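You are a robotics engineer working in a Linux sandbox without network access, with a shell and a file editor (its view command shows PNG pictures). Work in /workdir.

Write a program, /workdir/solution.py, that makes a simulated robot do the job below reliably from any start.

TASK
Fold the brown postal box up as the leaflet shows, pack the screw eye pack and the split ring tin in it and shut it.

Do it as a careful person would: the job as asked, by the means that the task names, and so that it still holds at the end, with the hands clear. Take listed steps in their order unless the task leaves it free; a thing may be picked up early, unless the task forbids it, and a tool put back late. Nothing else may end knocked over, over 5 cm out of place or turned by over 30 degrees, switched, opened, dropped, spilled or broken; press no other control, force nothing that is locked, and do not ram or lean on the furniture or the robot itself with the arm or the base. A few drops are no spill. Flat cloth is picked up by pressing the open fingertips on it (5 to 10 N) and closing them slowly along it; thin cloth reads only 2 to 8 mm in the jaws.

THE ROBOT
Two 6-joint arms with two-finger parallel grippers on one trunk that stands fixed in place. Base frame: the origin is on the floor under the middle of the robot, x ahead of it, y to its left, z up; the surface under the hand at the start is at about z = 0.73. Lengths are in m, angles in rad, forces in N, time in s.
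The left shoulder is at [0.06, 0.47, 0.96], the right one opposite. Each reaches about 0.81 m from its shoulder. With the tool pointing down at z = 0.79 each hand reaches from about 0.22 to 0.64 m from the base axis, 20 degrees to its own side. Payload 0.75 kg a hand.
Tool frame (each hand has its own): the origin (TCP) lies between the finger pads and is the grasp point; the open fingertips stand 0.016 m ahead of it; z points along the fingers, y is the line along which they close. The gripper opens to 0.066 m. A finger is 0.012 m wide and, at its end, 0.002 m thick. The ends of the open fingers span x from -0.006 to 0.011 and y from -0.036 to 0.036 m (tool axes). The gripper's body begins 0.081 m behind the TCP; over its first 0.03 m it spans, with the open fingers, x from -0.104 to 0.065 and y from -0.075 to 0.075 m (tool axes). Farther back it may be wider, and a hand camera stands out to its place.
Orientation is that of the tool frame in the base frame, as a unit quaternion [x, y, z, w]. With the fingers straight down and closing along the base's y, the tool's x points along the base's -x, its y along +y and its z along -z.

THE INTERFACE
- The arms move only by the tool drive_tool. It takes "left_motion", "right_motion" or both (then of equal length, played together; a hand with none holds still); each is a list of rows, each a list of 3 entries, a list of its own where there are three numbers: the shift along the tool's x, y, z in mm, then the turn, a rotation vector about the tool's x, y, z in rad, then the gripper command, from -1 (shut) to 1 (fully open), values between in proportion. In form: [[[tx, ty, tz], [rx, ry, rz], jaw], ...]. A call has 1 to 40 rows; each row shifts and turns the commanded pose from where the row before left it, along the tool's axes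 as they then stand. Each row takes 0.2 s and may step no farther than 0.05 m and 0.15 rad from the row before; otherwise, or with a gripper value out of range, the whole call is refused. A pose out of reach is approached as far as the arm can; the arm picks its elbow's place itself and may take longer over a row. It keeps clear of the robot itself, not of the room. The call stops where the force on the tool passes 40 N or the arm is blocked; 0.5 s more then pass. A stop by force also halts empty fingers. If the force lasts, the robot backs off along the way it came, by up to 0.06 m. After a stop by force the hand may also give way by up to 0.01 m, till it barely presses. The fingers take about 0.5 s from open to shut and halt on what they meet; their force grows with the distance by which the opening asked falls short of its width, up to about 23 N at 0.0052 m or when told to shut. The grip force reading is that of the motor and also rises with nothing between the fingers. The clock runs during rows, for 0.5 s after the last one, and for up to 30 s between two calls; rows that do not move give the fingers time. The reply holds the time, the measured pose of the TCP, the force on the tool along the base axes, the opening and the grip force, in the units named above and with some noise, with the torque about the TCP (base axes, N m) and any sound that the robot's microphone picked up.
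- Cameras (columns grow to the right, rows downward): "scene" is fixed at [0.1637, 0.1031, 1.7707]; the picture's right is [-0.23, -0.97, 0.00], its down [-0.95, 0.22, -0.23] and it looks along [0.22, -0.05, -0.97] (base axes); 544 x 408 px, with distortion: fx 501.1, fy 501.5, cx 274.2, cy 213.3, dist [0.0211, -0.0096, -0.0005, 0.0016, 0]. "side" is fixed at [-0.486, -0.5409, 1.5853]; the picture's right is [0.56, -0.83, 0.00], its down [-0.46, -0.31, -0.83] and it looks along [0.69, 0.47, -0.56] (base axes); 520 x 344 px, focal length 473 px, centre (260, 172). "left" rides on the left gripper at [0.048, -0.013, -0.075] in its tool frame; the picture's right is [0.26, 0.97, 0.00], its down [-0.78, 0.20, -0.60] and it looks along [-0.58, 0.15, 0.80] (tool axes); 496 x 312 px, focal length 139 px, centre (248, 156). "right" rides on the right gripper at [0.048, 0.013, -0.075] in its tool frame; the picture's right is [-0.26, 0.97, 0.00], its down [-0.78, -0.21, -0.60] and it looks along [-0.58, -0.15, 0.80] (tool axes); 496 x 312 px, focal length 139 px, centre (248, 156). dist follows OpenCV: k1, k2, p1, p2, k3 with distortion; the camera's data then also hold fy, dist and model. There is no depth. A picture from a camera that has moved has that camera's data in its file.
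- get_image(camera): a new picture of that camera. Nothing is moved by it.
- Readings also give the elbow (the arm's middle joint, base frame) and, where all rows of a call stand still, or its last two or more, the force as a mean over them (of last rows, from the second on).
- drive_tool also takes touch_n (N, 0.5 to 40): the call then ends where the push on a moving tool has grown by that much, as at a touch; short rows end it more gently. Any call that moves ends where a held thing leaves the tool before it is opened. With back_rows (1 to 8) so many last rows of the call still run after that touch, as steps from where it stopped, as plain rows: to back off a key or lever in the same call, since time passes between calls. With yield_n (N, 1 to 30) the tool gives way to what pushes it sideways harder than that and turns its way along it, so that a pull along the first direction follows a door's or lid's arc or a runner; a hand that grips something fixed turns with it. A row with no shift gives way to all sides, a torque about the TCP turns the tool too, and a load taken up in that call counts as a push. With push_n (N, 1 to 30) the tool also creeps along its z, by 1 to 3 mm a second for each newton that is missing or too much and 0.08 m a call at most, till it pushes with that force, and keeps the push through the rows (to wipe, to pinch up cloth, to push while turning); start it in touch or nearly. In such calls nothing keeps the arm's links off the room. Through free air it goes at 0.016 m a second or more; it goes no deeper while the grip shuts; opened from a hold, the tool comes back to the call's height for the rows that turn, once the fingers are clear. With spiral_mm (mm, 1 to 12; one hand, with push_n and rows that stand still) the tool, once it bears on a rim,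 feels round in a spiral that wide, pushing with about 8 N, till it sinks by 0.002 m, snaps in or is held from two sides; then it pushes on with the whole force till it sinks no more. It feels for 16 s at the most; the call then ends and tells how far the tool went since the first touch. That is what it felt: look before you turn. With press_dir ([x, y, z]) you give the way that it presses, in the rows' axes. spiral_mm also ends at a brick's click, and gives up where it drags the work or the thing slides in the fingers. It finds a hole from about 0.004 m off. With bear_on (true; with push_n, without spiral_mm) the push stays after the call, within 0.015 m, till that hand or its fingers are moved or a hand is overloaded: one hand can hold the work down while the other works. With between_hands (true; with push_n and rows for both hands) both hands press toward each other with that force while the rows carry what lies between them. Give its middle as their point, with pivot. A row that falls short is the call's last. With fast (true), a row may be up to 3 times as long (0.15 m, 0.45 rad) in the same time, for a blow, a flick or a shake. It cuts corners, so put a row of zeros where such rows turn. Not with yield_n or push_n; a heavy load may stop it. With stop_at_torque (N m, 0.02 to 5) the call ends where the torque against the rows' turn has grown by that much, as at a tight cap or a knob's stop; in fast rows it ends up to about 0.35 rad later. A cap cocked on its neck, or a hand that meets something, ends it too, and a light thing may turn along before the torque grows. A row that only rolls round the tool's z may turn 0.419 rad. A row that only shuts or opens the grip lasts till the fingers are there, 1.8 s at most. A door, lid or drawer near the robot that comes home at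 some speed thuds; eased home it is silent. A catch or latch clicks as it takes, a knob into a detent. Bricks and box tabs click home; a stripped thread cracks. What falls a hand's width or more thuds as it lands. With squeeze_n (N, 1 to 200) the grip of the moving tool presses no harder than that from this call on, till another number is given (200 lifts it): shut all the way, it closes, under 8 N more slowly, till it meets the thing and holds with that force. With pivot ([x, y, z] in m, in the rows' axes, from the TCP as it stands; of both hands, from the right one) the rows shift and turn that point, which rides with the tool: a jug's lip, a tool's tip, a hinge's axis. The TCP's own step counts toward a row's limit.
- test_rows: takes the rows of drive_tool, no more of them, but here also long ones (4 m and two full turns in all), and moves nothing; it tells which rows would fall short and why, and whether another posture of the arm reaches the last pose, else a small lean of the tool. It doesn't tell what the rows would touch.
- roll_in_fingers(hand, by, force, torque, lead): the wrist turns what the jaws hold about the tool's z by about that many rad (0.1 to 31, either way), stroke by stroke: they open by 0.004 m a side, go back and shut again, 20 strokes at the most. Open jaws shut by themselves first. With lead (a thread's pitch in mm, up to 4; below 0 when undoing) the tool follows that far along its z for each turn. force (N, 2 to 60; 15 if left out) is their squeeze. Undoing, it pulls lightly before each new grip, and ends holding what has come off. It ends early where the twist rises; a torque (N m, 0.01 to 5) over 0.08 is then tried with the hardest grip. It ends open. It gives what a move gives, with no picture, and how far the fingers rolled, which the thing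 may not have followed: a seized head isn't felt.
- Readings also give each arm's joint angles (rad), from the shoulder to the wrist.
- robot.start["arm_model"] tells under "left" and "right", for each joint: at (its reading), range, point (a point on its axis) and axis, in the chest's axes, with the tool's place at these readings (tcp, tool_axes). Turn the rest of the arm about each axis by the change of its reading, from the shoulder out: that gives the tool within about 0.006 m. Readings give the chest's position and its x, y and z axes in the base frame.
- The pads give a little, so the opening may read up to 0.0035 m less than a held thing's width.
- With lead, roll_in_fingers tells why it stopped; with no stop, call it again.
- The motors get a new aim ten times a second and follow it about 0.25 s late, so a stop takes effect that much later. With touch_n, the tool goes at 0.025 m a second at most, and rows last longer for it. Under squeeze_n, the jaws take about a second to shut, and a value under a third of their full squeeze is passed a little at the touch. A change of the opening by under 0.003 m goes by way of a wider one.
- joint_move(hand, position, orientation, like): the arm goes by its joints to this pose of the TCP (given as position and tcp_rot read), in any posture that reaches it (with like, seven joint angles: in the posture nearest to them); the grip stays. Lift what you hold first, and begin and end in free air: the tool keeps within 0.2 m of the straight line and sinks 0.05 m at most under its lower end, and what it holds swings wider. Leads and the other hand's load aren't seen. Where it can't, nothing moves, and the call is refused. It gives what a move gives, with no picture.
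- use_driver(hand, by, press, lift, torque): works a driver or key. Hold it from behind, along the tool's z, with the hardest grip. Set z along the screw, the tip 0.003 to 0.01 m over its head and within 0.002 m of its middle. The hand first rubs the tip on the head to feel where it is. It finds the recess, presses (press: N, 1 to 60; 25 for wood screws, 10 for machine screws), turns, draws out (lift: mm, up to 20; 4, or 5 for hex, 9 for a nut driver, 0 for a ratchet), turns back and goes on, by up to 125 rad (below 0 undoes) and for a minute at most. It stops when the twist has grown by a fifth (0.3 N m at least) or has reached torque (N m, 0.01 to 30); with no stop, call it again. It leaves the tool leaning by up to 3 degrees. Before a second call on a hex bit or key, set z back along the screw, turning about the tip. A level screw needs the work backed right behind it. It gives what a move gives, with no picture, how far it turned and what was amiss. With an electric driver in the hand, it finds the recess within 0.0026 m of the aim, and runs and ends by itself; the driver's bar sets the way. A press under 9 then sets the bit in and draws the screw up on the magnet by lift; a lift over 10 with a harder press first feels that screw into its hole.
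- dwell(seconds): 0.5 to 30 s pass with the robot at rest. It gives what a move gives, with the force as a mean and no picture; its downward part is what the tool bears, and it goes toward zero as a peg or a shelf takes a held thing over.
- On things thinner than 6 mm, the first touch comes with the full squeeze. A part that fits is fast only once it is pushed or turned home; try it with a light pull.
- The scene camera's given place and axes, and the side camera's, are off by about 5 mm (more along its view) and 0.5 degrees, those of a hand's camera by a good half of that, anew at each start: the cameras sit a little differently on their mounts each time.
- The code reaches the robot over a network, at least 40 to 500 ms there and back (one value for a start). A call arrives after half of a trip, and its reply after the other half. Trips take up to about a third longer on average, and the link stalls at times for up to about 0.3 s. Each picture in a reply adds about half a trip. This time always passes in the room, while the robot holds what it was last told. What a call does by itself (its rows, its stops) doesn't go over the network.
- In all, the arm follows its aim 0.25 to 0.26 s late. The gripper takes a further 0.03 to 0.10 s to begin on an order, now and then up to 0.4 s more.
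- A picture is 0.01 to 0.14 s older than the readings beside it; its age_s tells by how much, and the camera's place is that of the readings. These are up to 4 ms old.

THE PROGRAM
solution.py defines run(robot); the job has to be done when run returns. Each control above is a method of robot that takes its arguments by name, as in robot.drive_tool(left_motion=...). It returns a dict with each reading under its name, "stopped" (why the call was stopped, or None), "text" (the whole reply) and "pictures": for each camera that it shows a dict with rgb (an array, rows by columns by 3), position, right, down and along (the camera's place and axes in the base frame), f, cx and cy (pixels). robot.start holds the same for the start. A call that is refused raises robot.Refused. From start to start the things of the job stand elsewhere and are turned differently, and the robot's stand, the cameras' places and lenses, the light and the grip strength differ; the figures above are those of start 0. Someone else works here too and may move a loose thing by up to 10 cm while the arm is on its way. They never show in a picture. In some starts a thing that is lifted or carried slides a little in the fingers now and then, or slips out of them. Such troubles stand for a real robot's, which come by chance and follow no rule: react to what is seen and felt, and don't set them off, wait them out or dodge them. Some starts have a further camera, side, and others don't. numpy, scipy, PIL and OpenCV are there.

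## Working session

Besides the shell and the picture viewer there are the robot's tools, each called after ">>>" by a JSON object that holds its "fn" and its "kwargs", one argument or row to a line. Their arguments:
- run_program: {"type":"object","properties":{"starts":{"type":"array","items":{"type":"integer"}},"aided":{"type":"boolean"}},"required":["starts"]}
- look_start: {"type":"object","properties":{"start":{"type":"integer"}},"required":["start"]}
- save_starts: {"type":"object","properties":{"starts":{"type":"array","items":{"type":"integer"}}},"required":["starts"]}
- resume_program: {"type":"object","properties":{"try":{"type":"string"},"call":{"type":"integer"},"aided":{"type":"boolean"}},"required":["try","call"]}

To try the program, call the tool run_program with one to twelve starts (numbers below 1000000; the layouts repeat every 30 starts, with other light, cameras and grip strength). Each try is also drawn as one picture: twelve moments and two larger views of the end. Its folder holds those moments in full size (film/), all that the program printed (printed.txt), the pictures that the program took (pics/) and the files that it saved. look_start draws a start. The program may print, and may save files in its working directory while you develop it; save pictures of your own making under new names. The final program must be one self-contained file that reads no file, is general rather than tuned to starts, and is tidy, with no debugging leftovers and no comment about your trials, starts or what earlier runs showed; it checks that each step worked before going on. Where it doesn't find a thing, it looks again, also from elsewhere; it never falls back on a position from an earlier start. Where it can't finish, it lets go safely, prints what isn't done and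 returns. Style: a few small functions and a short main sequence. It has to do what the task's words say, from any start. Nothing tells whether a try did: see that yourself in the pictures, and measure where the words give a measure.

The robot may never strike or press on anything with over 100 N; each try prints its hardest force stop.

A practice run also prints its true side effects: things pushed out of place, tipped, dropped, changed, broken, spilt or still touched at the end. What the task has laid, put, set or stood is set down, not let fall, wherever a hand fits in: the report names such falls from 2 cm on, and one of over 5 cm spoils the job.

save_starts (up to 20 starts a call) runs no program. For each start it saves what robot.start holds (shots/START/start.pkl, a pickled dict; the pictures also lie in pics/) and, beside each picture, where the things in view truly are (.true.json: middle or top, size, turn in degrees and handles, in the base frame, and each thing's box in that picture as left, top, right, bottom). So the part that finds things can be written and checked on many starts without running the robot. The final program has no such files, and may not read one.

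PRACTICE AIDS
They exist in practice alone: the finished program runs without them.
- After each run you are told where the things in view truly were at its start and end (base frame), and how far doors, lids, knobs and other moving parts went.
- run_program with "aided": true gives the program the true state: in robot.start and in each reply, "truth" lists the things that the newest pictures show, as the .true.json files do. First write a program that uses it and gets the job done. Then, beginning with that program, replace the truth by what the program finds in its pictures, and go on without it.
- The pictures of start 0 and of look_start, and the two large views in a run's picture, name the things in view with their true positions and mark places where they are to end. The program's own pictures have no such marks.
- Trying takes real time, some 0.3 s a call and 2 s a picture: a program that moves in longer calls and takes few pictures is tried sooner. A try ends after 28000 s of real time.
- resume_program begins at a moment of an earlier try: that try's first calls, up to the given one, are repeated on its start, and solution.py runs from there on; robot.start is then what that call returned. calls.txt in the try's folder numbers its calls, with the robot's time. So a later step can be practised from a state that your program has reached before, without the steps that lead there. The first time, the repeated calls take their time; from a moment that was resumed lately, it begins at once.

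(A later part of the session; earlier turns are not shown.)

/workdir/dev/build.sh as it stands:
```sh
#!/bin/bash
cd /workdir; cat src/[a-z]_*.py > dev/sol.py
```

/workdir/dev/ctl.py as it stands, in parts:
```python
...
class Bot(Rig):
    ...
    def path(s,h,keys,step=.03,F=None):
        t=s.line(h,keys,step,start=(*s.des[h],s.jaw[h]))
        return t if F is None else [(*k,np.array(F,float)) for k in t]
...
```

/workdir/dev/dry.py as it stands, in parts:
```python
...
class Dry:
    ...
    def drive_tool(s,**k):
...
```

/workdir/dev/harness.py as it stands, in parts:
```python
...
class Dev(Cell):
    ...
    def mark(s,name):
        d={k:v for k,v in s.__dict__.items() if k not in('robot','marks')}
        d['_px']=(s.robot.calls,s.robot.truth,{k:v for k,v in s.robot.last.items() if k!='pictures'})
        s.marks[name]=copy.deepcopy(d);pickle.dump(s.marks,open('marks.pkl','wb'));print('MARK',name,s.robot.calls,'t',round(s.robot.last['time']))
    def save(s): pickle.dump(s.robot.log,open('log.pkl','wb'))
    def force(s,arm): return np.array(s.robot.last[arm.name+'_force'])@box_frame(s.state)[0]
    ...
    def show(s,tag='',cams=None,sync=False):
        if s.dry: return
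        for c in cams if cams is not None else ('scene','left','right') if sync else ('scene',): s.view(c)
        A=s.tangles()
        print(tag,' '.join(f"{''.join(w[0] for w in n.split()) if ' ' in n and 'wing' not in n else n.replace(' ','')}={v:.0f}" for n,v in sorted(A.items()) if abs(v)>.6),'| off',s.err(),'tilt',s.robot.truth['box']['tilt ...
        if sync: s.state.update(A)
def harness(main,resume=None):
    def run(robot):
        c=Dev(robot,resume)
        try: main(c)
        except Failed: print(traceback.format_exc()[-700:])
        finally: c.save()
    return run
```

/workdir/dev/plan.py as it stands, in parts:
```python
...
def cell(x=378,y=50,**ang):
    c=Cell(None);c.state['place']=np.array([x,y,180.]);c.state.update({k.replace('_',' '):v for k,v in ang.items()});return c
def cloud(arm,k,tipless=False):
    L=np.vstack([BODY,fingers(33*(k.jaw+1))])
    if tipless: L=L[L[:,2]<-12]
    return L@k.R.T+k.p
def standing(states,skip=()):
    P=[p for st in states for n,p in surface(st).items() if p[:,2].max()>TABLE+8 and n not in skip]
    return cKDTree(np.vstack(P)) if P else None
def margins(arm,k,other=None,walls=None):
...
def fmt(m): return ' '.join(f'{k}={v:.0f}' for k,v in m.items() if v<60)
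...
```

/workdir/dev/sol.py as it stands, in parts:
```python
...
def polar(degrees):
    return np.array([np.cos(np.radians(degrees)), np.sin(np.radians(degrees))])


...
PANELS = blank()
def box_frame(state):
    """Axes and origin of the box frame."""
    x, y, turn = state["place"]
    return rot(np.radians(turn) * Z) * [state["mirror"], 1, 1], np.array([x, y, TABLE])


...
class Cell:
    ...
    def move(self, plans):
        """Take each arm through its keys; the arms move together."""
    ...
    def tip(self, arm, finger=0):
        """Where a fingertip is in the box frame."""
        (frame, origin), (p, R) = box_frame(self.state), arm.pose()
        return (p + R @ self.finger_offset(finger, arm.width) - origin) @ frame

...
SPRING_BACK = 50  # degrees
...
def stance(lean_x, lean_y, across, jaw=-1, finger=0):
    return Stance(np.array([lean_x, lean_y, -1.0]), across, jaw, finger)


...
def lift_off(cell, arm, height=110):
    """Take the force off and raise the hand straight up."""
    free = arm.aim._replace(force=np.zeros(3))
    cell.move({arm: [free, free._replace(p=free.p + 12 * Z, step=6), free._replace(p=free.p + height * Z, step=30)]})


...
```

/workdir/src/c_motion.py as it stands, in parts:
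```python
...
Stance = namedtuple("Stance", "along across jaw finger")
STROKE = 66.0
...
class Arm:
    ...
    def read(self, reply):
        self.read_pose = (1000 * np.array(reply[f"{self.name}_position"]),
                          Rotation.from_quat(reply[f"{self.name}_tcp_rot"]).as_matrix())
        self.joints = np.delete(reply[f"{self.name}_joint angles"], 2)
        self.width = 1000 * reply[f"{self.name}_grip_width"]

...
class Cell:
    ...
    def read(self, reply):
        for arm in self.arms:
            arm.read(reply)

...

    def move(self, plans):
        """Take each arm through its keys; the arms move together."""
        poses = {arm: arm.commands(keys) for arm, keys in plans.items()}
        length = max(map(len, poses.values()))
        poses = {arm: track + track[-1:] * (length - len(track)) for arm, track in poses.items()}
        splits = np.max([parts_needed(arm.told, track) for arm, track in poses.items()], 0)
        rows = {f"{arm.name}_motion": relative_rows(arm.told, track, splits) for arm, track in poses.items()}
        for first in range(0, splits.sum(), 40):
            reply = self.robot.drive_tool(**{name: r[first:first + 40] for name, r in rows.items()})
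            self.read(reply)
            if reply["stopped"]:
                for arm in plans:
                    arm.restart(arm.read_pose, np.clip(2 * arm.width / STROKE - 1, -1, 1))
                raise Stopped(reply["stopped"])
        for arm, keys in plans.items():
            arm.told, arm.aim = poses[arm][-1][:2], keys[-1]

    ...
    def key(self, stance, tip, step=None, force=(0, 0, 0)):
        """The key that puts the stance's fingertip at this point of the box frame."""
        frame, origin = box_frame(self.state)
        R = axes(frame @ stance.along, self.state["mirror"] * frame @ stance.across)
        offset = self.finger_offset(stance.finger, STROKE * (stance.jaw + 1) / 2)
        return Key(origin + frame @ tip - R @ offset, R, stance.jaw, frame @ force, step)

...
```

View /workdir/tmp/m.png

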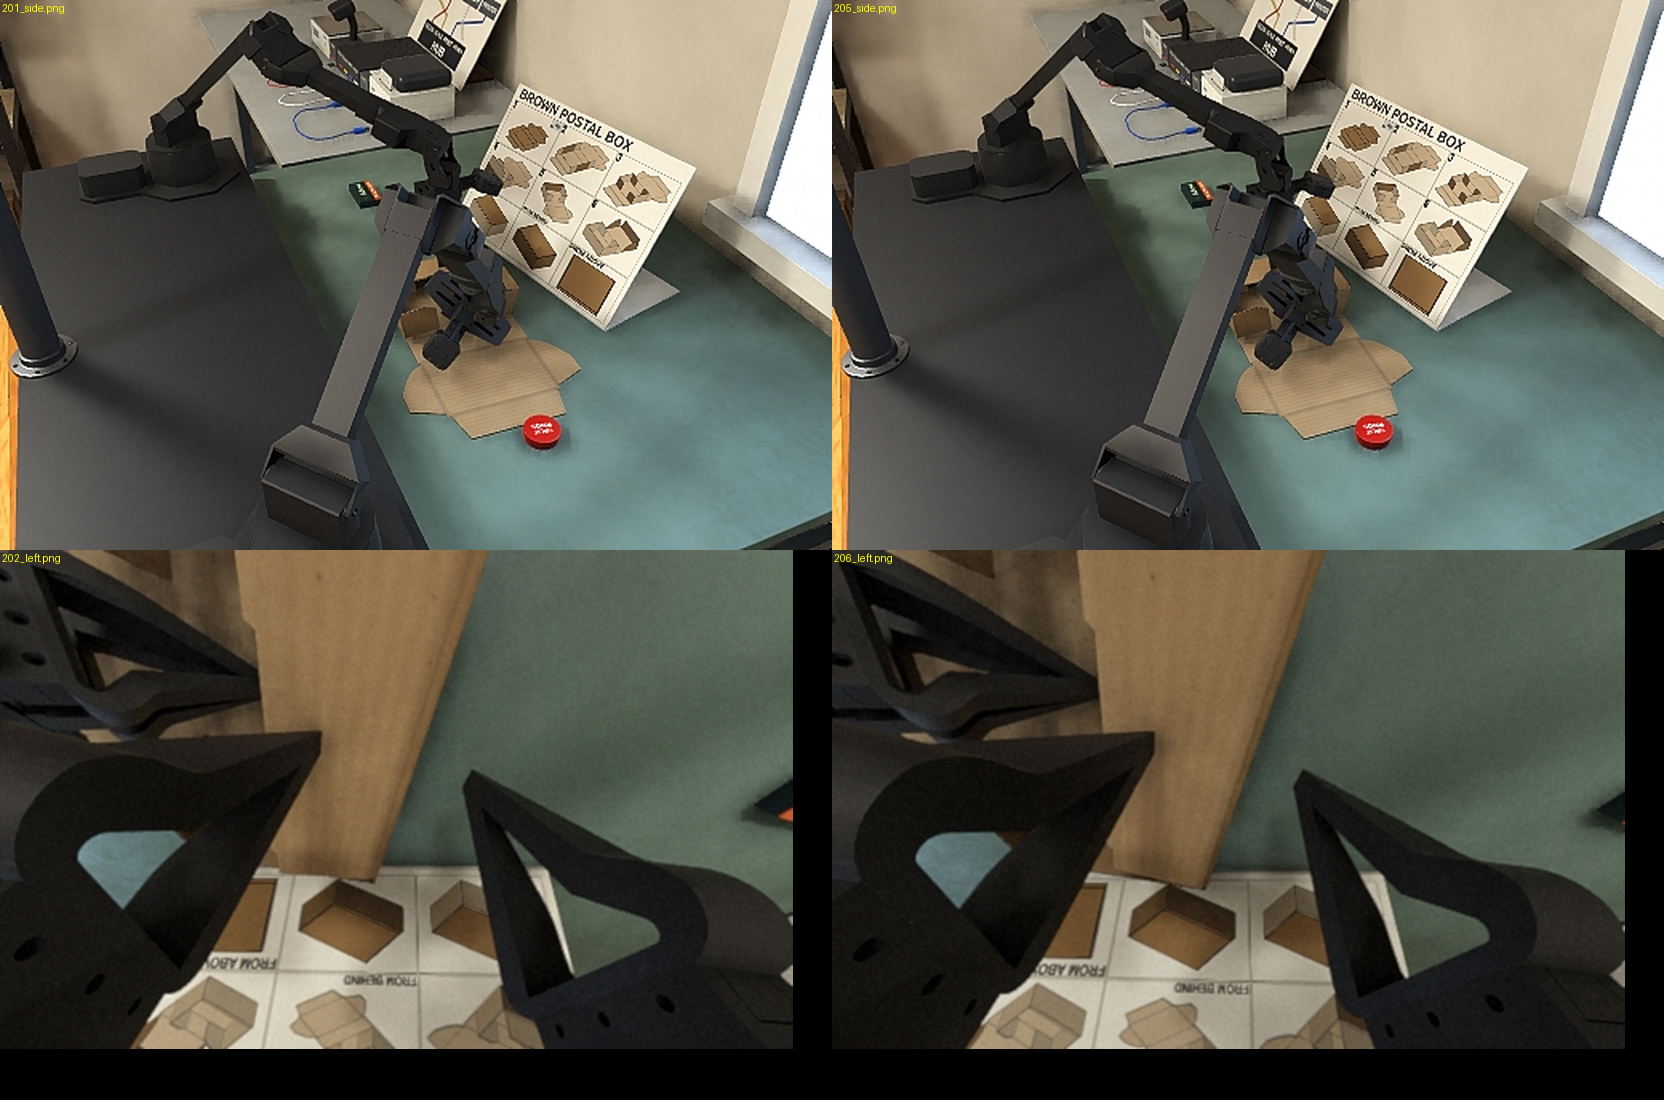

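View /workdir/runs/029_start21/film.png

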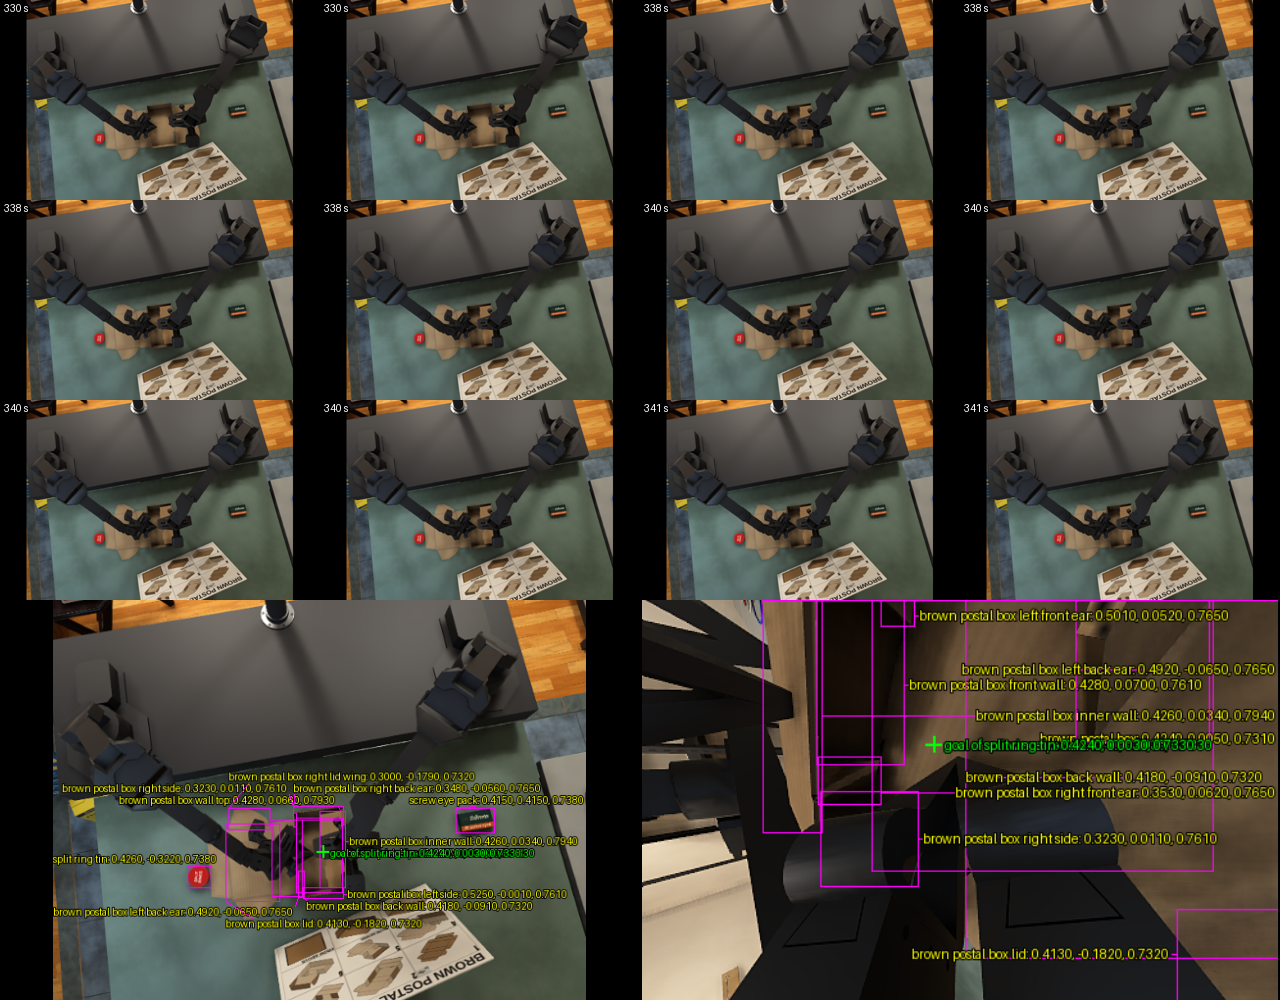

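```bash
cd /workdir; python3 - <<'E'
from PIL import Image
import numpy as np
a=np.asarray(Image.open('runs/029_start21/pics/197_right.png').convert('RGB')).astype(float)
a=(255*(a/255)**0.55).astype('uint8')
Image.fromarray(a).resize((1240,780),Image.LANCZOS).save('tmp/m.png')
import pickle
L=pickle.load(open('runs/029_start21/log.pkl','rb'))
for e in L[-3:]:
    print(e['kind'],e['call'],e['r'].keys())
for t in L[-1]['r'].get('truth',[]): print(t)
E
cat runs/029_start21/pics/197_right.json
```

```text
get_image 166 dict_keys(['stopped', 'text', 'taken', 'truth', 'pictures'])
get_image 167 dict_keys(['stopped', 'text', 'taken', 'truth', 'pictures'])
drive_tool 168 dict_keys(['stopped', 'text', 'time', 'left_position', 'left_tcp_rot', 'left_force', 'left_wrist_torque', 'left_grip_width', 'left_grasp_force', 'left_joint angles', 'left_elbow', 'right_position', 'right_tcp_rot', 'right_force', 'right_wrist_torque', 'right_grip_width', 'right_grasp_force', 'right_joint angles', 'right_elbow', "left joints allow a turn about the tool's z of", 'chest position', 'chest axes', 'stops so far', 'stopped in row 2 (left hand)', 'truth', 'pictures'])
{'name': 'brown postal box', 'centre': [0.424, 0.005, 0.731], 'size': [0.193, 0.133, 0.003], 'yaw': 177.0, 'tilt': 0, 'foot_top_z': [0.73, 0.733]}
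{'name': 'screw eye pack', 'centre': [0.415, 0.415, 0.738], 'size': [0.085, 0.048, 0.017], 'yaw': 89.0, 'tilt': 0, 'foot_top_z': [0.73, 0.747]}
{'name': 'brown postal box inside', 'top': [0.424, 0.003, 0.733], 'size': [0.166, 0.096], 'yaw': 177.0}
{'name': 'split ring tin', 'centre': [0.426, -0.322, 0.738], 'size': [0.054, 0.054, 0.017], 'yaw': 167.0, 'tilt': 0, 'foot_top_z': [0.73, 0.747]}
{'name': 'brown postal box wall top', 'centre': [0.428, 0.066, 0.793], 'moves': 'turns', 'axis': [1.0, -0.06, 0.0], 'pivot': [0.428, 0.068, 0.79], 'now': 39.6, 'shut_open': [90.0, 0.0]}
{'name': 'brown postal box inner wall', 'centre': [0.426, 0.034, 0.794], 'handles': [[0.424, 0.013, 0.794]], 'moves': 'turns', 'axis': [1.0, -0.06, 0.0], 'pivot': [0.427, 0.063, 0.795], 'now': 49.2, 'shut_open': [90.0, 0.0]}
{'name': 'brown postal box front wall', 'centre': [0.428, 0.07, 0.761], 'moves': 'turns', 'axis': [1.0, -0.06, 0.0], 'pivot': [0.428, 0.071, 0.731], 'now': 93.2, 'shut_open': [90.0, 0.0]}
{'name': 'brown postal box back wall', 'centre': [0.418, -0.091, 0.732], 'moves': 'turns', 'axis': [-1.0, 0.06, 0.0], 'pivot': [0.42, -0.062, 0.731], 'now': 0.1, 'shut_open': [90.0, 0.0]}
{'name': 'brown postal box right back ear', 'centre': [0.348, -0.056, 0.765], 'handles': [[0.371, -0.059, 0.764]], 'moves': 'turns', 'axis': [-0.16, 0.01, 0.99], 'pivot': [0.319, -0.052, 0.761], 'now': 86.3, 'shut_open': [90.0, 0.0]}
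{'name': 'brown postal box left back ear', 'centre': [0.492, -0.065, 0.765], 'handles': [[0.468, -0.065, 0.757]], 'moves': 'turns', 'axis': [-0.15, 0.01, -0.99], 'pivot': [0.521, -0.064, 0.761], 'now': 85.3, 'shut_open': [90.0, 0.0]}
{'name': 'brown postal box left front ear', 'centre': [0.501, 0.052, 0.765], 'handles': [[0.478, 0.045, 0.757]], 'moves': 'turns', 'axis': [0.15, -0.01, 0.99], 'pivot': [0.529, 0.062, 0.761], 'now': 113.2, 'shut_open': [90.0, 0.0]}
{'name': 'brown postal box right front ear', 'centre': [0.353, 0.062, 0.765], 'handles': [[0.374, 0.052, 0.764]], 'moves': 'turns', 'axis': [0.16, -0.01, -0.99], 'pivot': [0.327, 0.074, 0.761], 'now': 111.1, 'shut_open': [90.0, 0.0]}
{'name': 'brown postal box right side', 'centre': [0.323, 0.011, 0.761], 'moves': 'turns', 'axis': [0.06, 1.0, 0.0], 'pivot': [0.328, 0.011, 0.731], 'now': 81.1, 'shut_open': [90.0, 0.0]}
{'name': 'brown postal box left side', 'centre': [0.525, -0.001, 0.761], 'moves': 'turns', 'axis': [-0.06, -1.0, 0.0], 'pivot': [0.52, -0.001, 0.731], 'now': 81.1, 'shut_open': [90.0, 0.0]}
{'name': 'brown postal box lid', 'centre': [0.413, -0.182, 0.732], 'moves': 'turns', 'axis': [-1.0, 0.06, 0.0], 'pivot': [0.417, -0.12, 0.732], 'now': -0.2, 'shut_open': [90.0, 0.0]}
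{'name': 'brown postal box right lid wing', 'centre': [0.3, -0.179, 0.732], 'handles': [[0.277, -0.192, 0.732]], 'moves': 'turns', 'axis': [0.06, 1.0, 0.0], 'pivot': [0.321, -0.177, 0.732], 'now': 0.1, 'shut_open': [90.0, 0.0]}
{"position": [0.4561, -0.0751, 0.8119], "right": [0.4026, -0.6712, -0.6224], "down": [-0.781, -0.6065, 0.1489], "along": [-0.4775, 0.4262, -0.7684], "f": 138.7, "cx": 248.0, "cy": 156.0, "age_s": 0.048}
```

View /workdir/tmp/m.png

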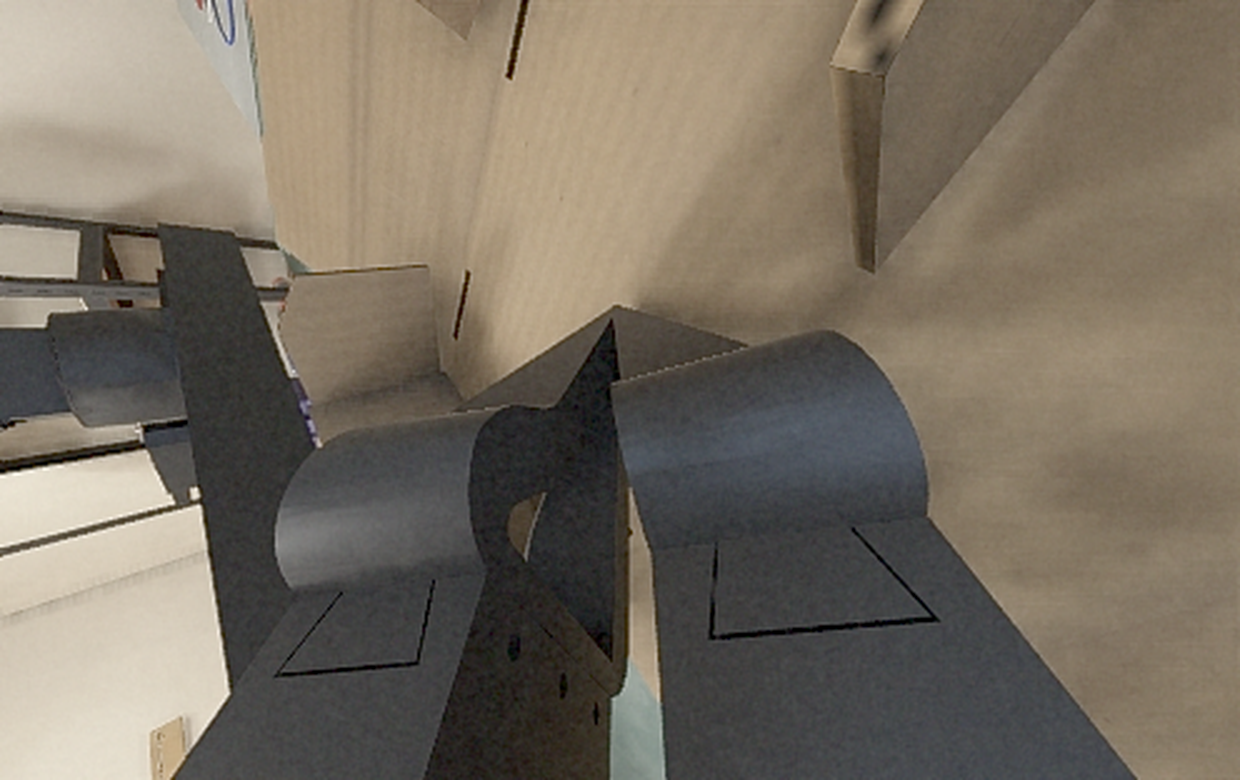

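```bash
cd /workdir; cat runs/028_start21/printed.txt; cat runs/028_start21/solution.py; cat > solution.py <<'E'
import sys; sys.path.insert(0,'/workdir/dev')
from harness import *
def main(c):
    F,B=c.front,c.back
    def st(t):
        print(t,c.tip(F,-1),round(F.width,1),c.force(F),end=' ');c.show('',('scene',))
    st('start');k=F.aim
    for f in (8,16,24,30):
        c.move({F:[k._replace(force=-f*Z)]*3});st(f)
    c.move({F:[k._replace(jaw=-.7,force=-20*Z)]*5});st('loose')
    c.move({F:[k._replace(jaw=-.3)]*5});st('open')
run=harness(main,('028_start21','pinch'))
E
python3 dev/dry.py 21
```

```text
10 [  2.2 -67.7 103.6] 0 [ 9.1 -8.1  1.9]  fbe=85 ffe=88 fs=80 fw=84 iw=5 nbe=86 nfe=88 ns=79 wt=6 | off [-6.  -5.5  1.1] tilt 0
15 [  2.3 -30.5  95.9] 40 [  8.  -10.2   5.1]  fbe=85 ffe=108 fs=80 fw=93 iw=13 nbe=86 nfe=106 ns=79 wt=28 | off [-6.  -5.5  1.1] tilt 0
19 [  2.9 -18.4  68. ] 62 [ 4.5 -5.3  8.3]  fbe=85 ffe=102 fs=82 fw=91 iw=38 nbe=86 nfe=104 ns=82 wt=49 | off [-6.  -5.5  1.1] tilt 0
22 [  2.5 -19.2  58.8] 50 [10.3 -6.  17.1]  fbe=85 ffe=100 fs=83 fw=92 iw=68 nbe=86 nfe=102 ns=83 wt=35 | off [-6.  -5.5  1.1] tilt 0
25 [ -2.9 -35.   38. ] 30 [ 3.8 -1.5 11.4]  fbe=85 ffe=89 fs=85 fw=89 iw=101 nbe=86 nfe=89 ns=85 wt=42 | off [-6.1 -4.5  1.1] tilt 0
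28 [ -3.1 -43.9  37.3] 20 [-6.5 10.   5.4]  fbe=85 ffe=90 fs=86 fw=89 iw=113 nbe=86 nfe=90 ns=86 wt=46 | off [-6.1 -4.5  1.1] tilt 0
pinch [ -2.3 -54.9  33.7] 8 [ 0.4  0.6 12.4]  fbe=85 ffe=90 fs=88 fw=90 iw=121 nbe=86 nfe=90 ns=88 wt=58 | off [-6.1 -4.5  1.1] tilt 0
MARK pinch 187 t 349
open [  1.5 -44.7  19.7] 33 [ 8.2 -7.1  3.5]  fbe=85 ffe=90 fs=88 fw=90 iw=118 nbe=86 nfe=90 ns=88 wt=48 | off [-6.1 -4.5  1.1] tilt 0
off [  0.7 -48.8 129.6] 33 [-0.9  0.4 -4.7]  fbe=85 ffe=84 fs=82 fw=51 iw=68 nbe=86 nfe=85 ns=83 wt=29 | off [-6.  -5.5  1.1] tilt 0
MARK rolled 195 t 353
import sys; sys.path.insert(0,'/workdir/dev')
from harness import *
def place(c): fit(c.views(),c.state,{'place':[10,10,3]},reaches=(12,6,3,2));c.show('fit',())
def main(c):
    F,B=c.front,c.back
    ks=roll_keys(c,c.state['front wall']);k=ks[0]._replace(p=ks[0].p-14*box_frame(c.state)[0][:,1])
    c.move({F:[k._replace(p=k.p+90*Z,step=None),k._replace(step=20)]})
    def st(t):
        print(t,c.tip(F,-1),round(F.width),c.force(F),end=' ');c.show('',('scene','side','left'))
    for i,j in ((0,10),(10,15),(15,19),(19,22),(22,25),(25,28)):
        c.move({F:ks[i:j]});st(j)
    c.move({F:[ks[-1]._replace(jaw=-1)]*4});st('pinch');c.mark('pinch')
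    c.move({F:[ks[-1]._replace(jaw=0,p=ks[-1].p)]*3});st('open')
    lift_off(c,F);st('off');c.mark('rolled')
run=harness(main,('027_start21','flick'))
dry ok 11 s
```

>>> {"fn": "resume_program", "kwargs": {
  "try": "028_start21",
  "call": 187,
  "aided": true
}}

```text
start 21: the program ran to its end; ended at 355 s after 8 calls; force stops 1, the hardest at 40 N; side effects: post box is still touched; post box front is still touched; post box inner is still touched; picture: runs/030_start21/film.png
truly, at the start (base frame, m): brown postal box middle [0.38, 0.053, 0.731], turned -175.0 degrees; screw eye pack middle [0.415, 0.415, 0.738], turned 89.0 degrees; brown postal box inside top [0.38, 0.051, 0.733], turned -175.0 degrees; split ring tin middle [0.426, -0.306, 0.738], turned 172.0 degrees; brown postal box inner wall middle [0.366, 0.214, 0.731], turned to -0.0 degrees (shut 90.0, open 0.0); brown postal box wall top middle [0.369, 0.181, 0.731], turned to -0.0 degrees (shut 90.0, open 0.0); brown postal box front wall middle [0.372, 0.149, 0.731], turned to -0.0 degrees (shut 90.0, open 0.0); brown postal box lid middle [0.396, -0.134, 0.731], turned to -0.0 degrees (shut 90.0, open 0.0); brown postal box back wall middle [0.388, -0.043, 0.731], turned to -0.0 degrees (shut 90.0, open 0.0); brown postal box right lid wing middle [0.283, -0.147, 0.731], turned to 0.0 degrees (shut 90.0, open 0.0); brown postal box right back ear middle [0.262, -0.051, 0.731], turned to 0.0 degrees (shut 90.0, open 0.0); brown postal box right front ear middle [0.246, 0.134, 0.731], turned to -0.0 degrees (shut 90.0, open 0.0); brown postal box left front ear middle [0.497, 0.156, 0.731], turned to -0.0 degrees (shut 90.0, open 0.0); brown postal box lid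 flap middle [0.404, -0.22, 0.731], turned to -0.0 degrees (shut 90.0, open 0.0); brown postal box right side middle [0.254, 0.042, 0.731], turned to -0.0 degrees (shut 90.0, open 0.0); brown postal box left lid wing middle [0.51, -0.127, 0.731], turned to 0.0 degrees (shut 90.0, open 0.0)
truly, at the end (base frame, m): brown postal box middle [0.424, 0.005, 0.731], turned 177.0 degrees; screw eye pack middle [0.415, 0.415, 0.738], turned 89.0 degrees; brown postal box inside top [0.424, 0.004, 0.733], turned 177.0 degrees; split ring tin middle [0.426, -0.321, 0.738], turned 167.0 degrees; brown postal box wall top middle [0.428, 0.068, 0.792], turned to 60.7 degrees (shut 90.0, open 0.0); brown postal box inner wall middle [0.427, 0.065, 0.765], turned to 118.9 degrees (shut 90.0, open 0.0); brown postal box front wall middle [0.428, 0.072, 0.761], turned to 90.4 degrees (shut 90.0, open 0.0); brown postal box back wall middle [0.418, -0.091, 0.732], turned to 0.1 degrees (shut 90.0, open 0.0); brown postal box right back ear middle [0.352, -0.056, 0.762], turned to 86.3 degrees (shut 90.0, open 0.0); brown postal box right front ear middle [0.36, 0.072, 0.762], turned to 90.0 degrees (shut 90.0, open 0.0); brown postal box left back ear middle [0.488, -0.064, 0.762], turned to 85.3 degrees (shut 90.0, open 0.0); brown postal box right side middle [0.326, 0.011, 0.761], turned to 87.9 degrees (shut 90.0, open 0.0); brown postal box left side middle [0.521, 0.0, 0.761], turned to 87.9 degrees (shut 90.0, open 0.0); brown postal box lid middle [0.413, -0.182, 0.732], turned to -0.1 degrees (shut 90.0, open 0.0); brown postal box right lid wing middle [0.299, -0.178, 0.732], turned to 0.1 degrees (shut 90.0, open 0.0); brown postal box left lid wing middle [0.526, -0.191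, 0.732], turned to 0.1 degrees (shut 90.0, open 0.0)
truly, parts that move: brown postal box inner wall turns from 90 (shut) to 0 (open) degrees: -0 at the start, -0 to 121.9 on the way, 118.9 at the end; brown postal box wall top turns from 90 (shut) to 0 (open) degrees: -0 at the start, -0.2 to 60.7 on the way, 60.7 at the end; brown postal box front wall turns from 90 (shut) to 0 (open) degrees: -0 at the start, -0 to 93.2 on the way, 90.4 at the end; brown postal box lid turns from 90 (shut) to 0 (open) degrees: -0 at the start, -0.1 to -0 on the way, -0.1 at the end; brown postal box back wall turns from 90 (shut) to 0 (open) degrees: -0 at the start, -0 to 0.1 on the way, 0.1 at the end; brown postal box right lid wing turns from 90 (shut) to 0 (open) degrees: 0 at the start, 0 to 0.1 on the way, 0.1 at the end; brown postal box right back ear turns from 90 (shut) to 0 (open) degrees: 0 at the start, 0 to 86.3 on the way, 86.3 at the end; brown postal box right front ear turns from 90 (shut) to 0 (open) degrees: -0 at the start, -0 to 105.9 on the way, 90 at the end
start [ -2.3 -54.9  33.7] 7.8 [ 0.4  0.6 12.4]  fbe=85 ffe=90 fs=88 fw=90 iw=121 nbe=86 nfe=90 ns=88 wt=58 | off [-6.1 -4.5  1.1] tilt 0
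8 [ -2.4 -54.8  34. ] 7.8 [12.  -9.5 23.7]  fbe=85 ffe=90 fs=88 fw=90 iw=120 nbe=86 nfe=90 ns=88 wt=59 | off [-6.1 -4.5  1.1] tilt 0
16 [ -3.2 -55.5  34. ] 8.1 [-1.3  2.5 30.6]  fbe=85 ffe=90 fs=88 fw=90 iw=120 nbe=86 nfe=90 ns=88 wt=60 | off [-6.1 -4.5  1.1] tilt 0
24 [ -3.1 -55.6  33.7] 8.1 [ 4.1 -3.9 36.3]  fbe=85 ffe=90 fs=88 fw=90 iw=119 nbe=86 nfe=90 ns=88 wt=60 | off [-6.1 -4.5  1.1] tilt 0
  ! 195 stopped in row 4 (left hand): the force on the tool passed its limit at 40 N (the readings are from after the stop); the commanded pose is now the measured one []
Traceback (most recent call last):
  File "/workdir/dev/harness.py", line 56, in run
    try: main(c)
         ~~~~^^^
  File "solution.py", line 9, in main
    c.move({F:[k._replace(force=-f*Z)]*3});st(f)
    ~~~~~~^^^^^^^^^^^^^^^^^^^^^^^^^^^^^^^^
  File "/workdir/dev/sol.py", line 534, in move
    raise Stopped(reply["stopped"])
sol.Stopped: stopped in row 4 (left hand): the force on the tool passed its limit at 40 N (the readings are from after the stop); the commanded pose is now the measured one
```

```bash
cd /workdir
python3 - <<'E'
import re
s=open('src/c_motion.py').read()
s=s.replace('''    def move(self, plans):
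        """Take each arm''','''    def move(self, plans, **options):
        """Take each arm''').replace('''self.robot.drive_tool(**{name: r[first:first + 40] for name, r in rows.items()})''','''self.robot.drive_tool(**{name: r[first:first + 40] for name, r in rows.items()}, **options)''')
open('src/c_motion.py','w').write(s)
E
cat > src/g_roll.py <<'E'
def roll_keys(cell, start, lean=84, radius=38):
    """Keys that raise the front wall with the inner finger and roll the inner wall over and down."""
    foot, keys = PANELS["front wall"].hinge, []

    def up(angle):
        return polar(angle) @ [-Y, Z]

    def add(tip, tilt, width, force):
        pose = Stance(-up(90 - tilt), -Y, 2 * width / STROKE - 1, -1)
        keys.append(cell.key(pose, tip, 30, force))

    for angle in np.linspace(start, lean, 10):
        tilt = np.interp(angle, [30, lean], [44, 30])
        tip = foot + 123 * up(angle) - 20 * up(max(angle, 115 - tilt)) - 3 * up(angle + 90)
        add(np.maximum(tip, [-np.inf, -np.inf, 6]), tilt, 0,
            2 * min(1, (angle - start) / SPRING_BACK) * up(angle + 90) - 3 * np.clip((70 - angle) / 40, 0, 1) * up(angle))
    for roll in range(10, 181, 10):
        wall = np.interp(roll, [110, 170], [lean, 89])
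        top = foot + 59 * up(wall)
        tip = top + 6.5 * up(wall + roll / 2) + radius * up(wall + roll) - 2.5 * up(wall + roll + 90)
        width = min(roll, tip[1] - top[1] + np.interp(roll, [100, 150, 180], [12, 1, -3]))
        push = np.interp(roll, [0, 130, 170], [2, 5, 0]) * up(wall + roll + 90)
        add(tip, np.interp(roll, [0, 70], [30, 0]), width, push - np.interp(roll, [120, 170], [0, 12]) * Z)
    return keys


E
cat > solution.py <<'E'
import sys; sys.path.insert(0,'/workdir/dev')
from harness import *
def main(c):
    F,B=c.front,c.back
    ks=roll_keys(c,c.state['front wall']);k=ks[0]._replace(p=ks[0].p-14*box_frame(c.state)[0][:,1])
    c.move({F:[k._replace(p=k.p+90*Z,step=None),k._replace(step=20)]})
    def st(t):
        print(t,c.tip(F,-1),round(F.width),c.force(F),end=' ');c.show('',('scene',))
    for i,j in ((0,15),(15,19),(19,22),(22,24),(24,26),(26,28)):
        c.move({F:ks[i:j]},squeeze_n=10);st(j)
    c.mark('down')
    c.move({F:[ks[-1]._replace(jaw=-1,p=ks[-1].p-i*2*Z) for i in range(5)]});st('pinch');c.mark('pinch')
    c.move({F:[F.aim._replace(jaw=0,force=0*Z)]*3});st('open')
run=harness(main,('027_start21','flick'))
E
python3 dev/dry.py 21
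```

```text
dry ok 18 s
```

>>> {"fn": "resume_program", "kwargs": {
  "try": "027_start21",
  "call": 158,
  "aided": true
}}

```text
start 21: the program ran to its end; ended at 342 s after 8 calls; force stops 1, the hardest at 48 N; side effects: post box is still touched; post box inner is still touched; picture: runs/031_start21/film.png
truly, at the start (base frame, m): brown postal box middle [0.38, 0.053, 0.731], turned -175.0 degrees; screw eye pack middle [0.415, 0.415, 0.738], turned 89.0 degrees; brown postal box inside top [0.38, 0.051, 0.733], turned -175.0 degrees; split ring tin middle [0.426, -0.306, 0.738], turned 172.0 degrees; brown postal box inner wall middle [0.366, 0.214, 0.731], turned to -0.0 degrees (shut 90.0, open 0.0); brown postal box wall top middle [0.369, 0.181, 0.731], turned to -0.0 degrees (shut 90.0, open 0.0); brown postal box front wall middle [0.372, 0.149, 0.731], turned to -0.0 degrees (shut 90.0, open 0.0); brown postal box lid middle [0.396, -0.134, 0.731], turned to -0.0 degrees (shut 90.0, open 0.0); brown postal box back wall middle [0.388, -0.043, 0.731], turned to -0.0 degrees (shut 90.0, open 0.0); brown postal box right lid wing middle [0.283, -0.147, 0.731], turned to 0.0 degrees (shut 90.0, open 0.0); brown postal box right back ear middle [0.262, -0.051, 0.731], turned to 0.0 degrees (shut 90.0, open 0.0); brown postal box right front ear middle [0.246, 0.134, 0.731], turned to -0.0 degrees (shut 90.0, open 0.0); brown postal box left front ear middle [0.497, 0.156, 0.731], turned to -0.0 degrees (shut 90.0, open 0.0); brown postal box lid flap middle [0.404, -0.22, 0.731], turned to -0.0 degrees (shut 90.0, open 0.0); brown postal box right side middle [0.254, 0.042, 0.731], turned to -0.0 degrees (shut 90.0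, open 0.0); brown postal box left lid wing middle [0.51, -0.127, 0.731], turned to 0.0 degrees (shut 90.0, open 0.0)
truly, at the end (base frame, m): brown postal box middle [0.424, 0.005, 0.731], turned 177.0 degrees; screw eye pack middle [0.415, 0.415, 0.738], turned 89.0 degrees; brown postal box inside top [0.424, 0.003, 0.733], turned 177.0 degrees; split ring tin middle [0.426, -0.322, 0.738], turned 168.0 degrees; brown postal box wall top middle [0.427, 0.062, 0.792], turned to 56.7 degrees (shut 90.0, open 0.0); brown postal box inner wall middle [0.426, 0.03, 0.801], turned to 12.6 degrees (shut 90.0, open 0.0); brown postal box front wall middle [0.428, 0.068, 0.761], turned to 96.3 degrees (shut 90.0, open 0.0); brown postal box back wall middle [0.418, -0.091, 0.732], turned to 0.1 degrees (shut 90.0, open 0.0); brown postal box right back ear middle [0.345, -0.056, 0.767], turned to 86.3 degrees (shut 90.0, open 0.0); brown postal box left back ear middle [0.495, -0.065, 0.767], turned to 85.3 degrees (shut 90.0, open 0.0); brown postal box left front ear middle [0.507, 0.046, 0.766], turned to 124.6 degrees (shut 90.0, open 0.0); brown postal box right front ear middle [0.347, 0.056, 0.766], turned to 124.6 degrees (shut 90.0, open 0.0); brown postal box right side middle [0.321, 0.011, 0.76], turned to 76.2 degrees (shut 90.0, open 0.0); brown postal box left side middle [0.527, -0.002, 0.76], turned to 76.2 degrees (shut 90.0, open 0.0); brown postal box lid middle [0.413, -0.182, 0.732], turned to -0.1 degrees (shut 90.0, open 0.0); brown postal box right lid wing middle [0.299, -0.179, 0.732], turned to 0.1 degrees (shut 90.0, open 0.0)
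truly, parts that move: brown postal box inner wall turns from 90 (shut) to 0 (open) degrees: -0 at the start, -0 to 13.6 on the way, 12.6 at the end; brown postal box wall top turns from 90 (shut) to 0 (open) degrees: -0 at the start, -0.2 to 56.7 on the way, 56.7 at the end; brown postal box front wall turns from 90 (shut) to 0 (open) degrees: -0 at the start, -0 to 96.6 on the way, 96.3 at the end; brown postal box lid turns from 90 (shut) to 0 (open) degrees: -0 at the start, -0.1 to -0 on the way, -0.1 at the end; brown postal box back wall turns from 90 (shut) to 0 (open) degrees: -0 at the start, -0 to 0.1 on the way, 0.1 at the end; brown postal box right lid wing turns from 90 (shut) to 0 (open) degrees: 0 at the start, 0 to 0.1 on the way, 0.1 at the end; brown postal box right back ear turns from 90 (shut) to 0 (open) degrees: 0 at the start, 0 to 86.3 on the way, 86.3 at the end; brown postal box right front ear turns from 90 (shut) to 0 (open) degrees: -0 at the start, -0 to 128.7 on the way, 124.6 at the end
15 [  1.4 -45.3  96.6] 39 [  9.3 -11.2   5.3]  fbe=85 ffe=108 fs=80 fw=93 iw=11 nbe=86 nfe=106 ns=79 wt=14 | off [-6.  -5.5  1.1] tilt 0
19 [ -6.4 -35.5  74.3] 54 [-0.1 -5.   7.7]  fbe=85 ffe=116 fs=75 fw=96 iw=13 nbe=86 nfe=124 ns=78 wt=48 | off [-6.  -5.5  1.1] tilt 0
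22 [ -6.5 -33.   71.3] 47 [ 5.8 -7.  24.1]  fbe=85 ffe=121 fs=76 fw=97 iw=14 nbe=86 nfe=129 ns=77 wt=53 | off [-6.  -5.5  1.1] tilt 0
  ! 166 stopped in row 2 (left hand): the force on the tool passed its limit at 48 N (the readings are from after the stop); the commanded pose is now the measured one []
Traceback (most recent call last):
  File "/workdir/dev/harness.py", line 56, in run
    try: main(c)
         ~~~~^^^
  File "solution.py", line 10, in main
    c.move({F:ks[i:j]},squeeze_n=10);st(j)
    ~~~~~~^^^^^^^^^^^^^^^^^^^^^^^^^^
  File "/workdir/dev/sol.py", line 534, in move
    raise Stopped(reply["stopped"])
sol.Stopped: stopped in row 2 (left hand): the force on the tool passed its limit at 48 N (the readings are from after the stop); the commanded pose is now the measured one
```

```bash
cd /workdir; cat > solution.py <<'E'
import sys; sys.path.insert(0,'/workdir/dev')
from harness import *
def main(c):
    F,B=c.front,c.back
    def st(t):
        print(t,c.tip(F,-1),round(F.width,1),round(c.robot.last['left_grasp_force']),c.force(F),end=' ');c.show('',('scene',))
    k=F.aim;tip=c.tip(F,0);print(tip)
    S=Stance(-Z,-Y,-1,0)
    def key(z,f=0,jaw=-1): return c.key(S._replace(jaw=jaw),np.array([0,tip[1],z]),30,-f*Z)
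    c.move({F:[key(34)]*4},squeeze_n=8);st('light')
    for z,f in ((32,8),(30,14),(27,18)):
        c.move({F:[key(z,f)]*3});st(f)
    c.mark('slid')
    B_off=B.aim;lift_off(c,B,90)
    P=stance(0,-1.2,Y)
    for f in (0,8,16,24):
        if f==0: c.move({B:[c.key(P,np.array([55,20,110.])),c.key(P,np.array([55,tip[1],80.]),20),c.key(P,np.array([55,tip[1],70.]),4)]});c.show('',('right',))
        else: c.move({B:[c.key(P,np.array([55,tip[1],68.]),4,-f*Z)]*3})
        print(c.tip(B),c.force(B),end=' ');st(f)
    c.mark('pressed')
run=harness(main,('028_start21','pinch'))
E
python3 dev/dry.py 21
```

```text
dry ok 18 s
  main:14/lift_off:689 hands 9
  main:17 hands 1
  main:18 hands 1
```

```bash
cd /workdir; cat > tmp/p3.py <<'E'
import sys; sys.path.insert(0,'/workdir/dev')
from plan import *
c=cell(418,0,near_side=88,far_side=88,near_back_ear=85,far_back_ear=85,near_front_ear=90,far_front_ear=90,front_wall=90,wall_top=90,inner_wall=90);c.state['place'][2]=176;F,B=c.front,c.back
W=standing([c.state],('wall top',))
for fx in (0,-35,35):
    T=cKDTree(cloud(F,c.key(Stance(-Z,-Y,-.75,0),np.array([fx,-63,28.]))));out=[]
    for x in (-60,-45,-30,30,45,60):
        for lx,ly,roll in itertools.product(np.arange(-.9,.91,.3),np.arange(.3,1.61,.25),range(0,360,30)):
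            st=Stance(np.array([lx,-ly,-1]),np.r_[polar(roll),0],-1,0);m=margins(B,c.key(st,np.array([x,-63,64.])),T,W)
            if m: out.append((min(m.values())-8*np.hypot(lx,ly),x,st.along,roll,m))
    out.sort(key=lambda o:-o[0]);print(fx)
    for o in out[:3]: print('   ',o[1],o[2],o[3],fmt(o[4]))
E
python3 tmp/p3.py
```

```text
0
    60 [-0.9 -0.3 -1. ] 90 lim=34 plate=30 hands=19 walls=40
    60 [-0.9  -0.55 -1.  ] 90 q5=47 lim=42 plate=31 hands=19 walls=41
    60 [-0.9 -0.3 -1. ] 240 lim=35 hands=15 walls=40
-35
    60 [-0.9  -0.55 -1.  ] 270 q5=47 lim=43 hands=46 walls=45
    60 [-0.9  -0.55 -1.  ] 300 q5=47 lim=42 hands=46 walls=40
    60 [-0.9  -0.55 -1.  ] 180 q5=47 lim=43 plate=58 hands=45 walls=40
35
    -60 [ 0.3  -1.55 -1.  ] 120 lim=12 reach=41 table=54 hands=13 walls=13
    45 [-0.  -0.3 -1. ] 0 lim=25 reach=33 hands=1
    60 [-0.  -0.3 -1. ] 330 lim=28 reach=40 hands=1
```

```bash
cd /workdir; python3 - <<'E'
s=open('solution.py').read()
s=s.replace("B_off=B.aim;lift_off(c,B,90)\n    P=stance(0,-1.2,Y)","c.move({B:[B.aim._replace(force=0*Z),B.aim._replace(force=0*Z,p=B.aim.p+20*Z,step=8),B.aim._replace(force=0*Z,p=B.aim.p+[0,-80,90],step=25)]})\n    P=stance(-.9,-.55,-Y)")
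s=s.replace("c.key(P,np.array([55,20,110.])),c.key(P,np.array([55,tip[1],80.]),20),c.key(P,np.array([55,tip[1],70.]),4)","c.key(P,np.array([90,50,110.])),c.key(P,np.array([80,tip[1],85.]),20),c.key(P,np.array([65,tip[1],70.]),4)").replace("[55,tip[1],68.]","[65,tip[1],67.]")
open('solution.py','w').write(s)
E
python3 dev/dry.py 21
```

```text
dry ok 24 s
  main:17 hands 16
  main:18 hands 16
```

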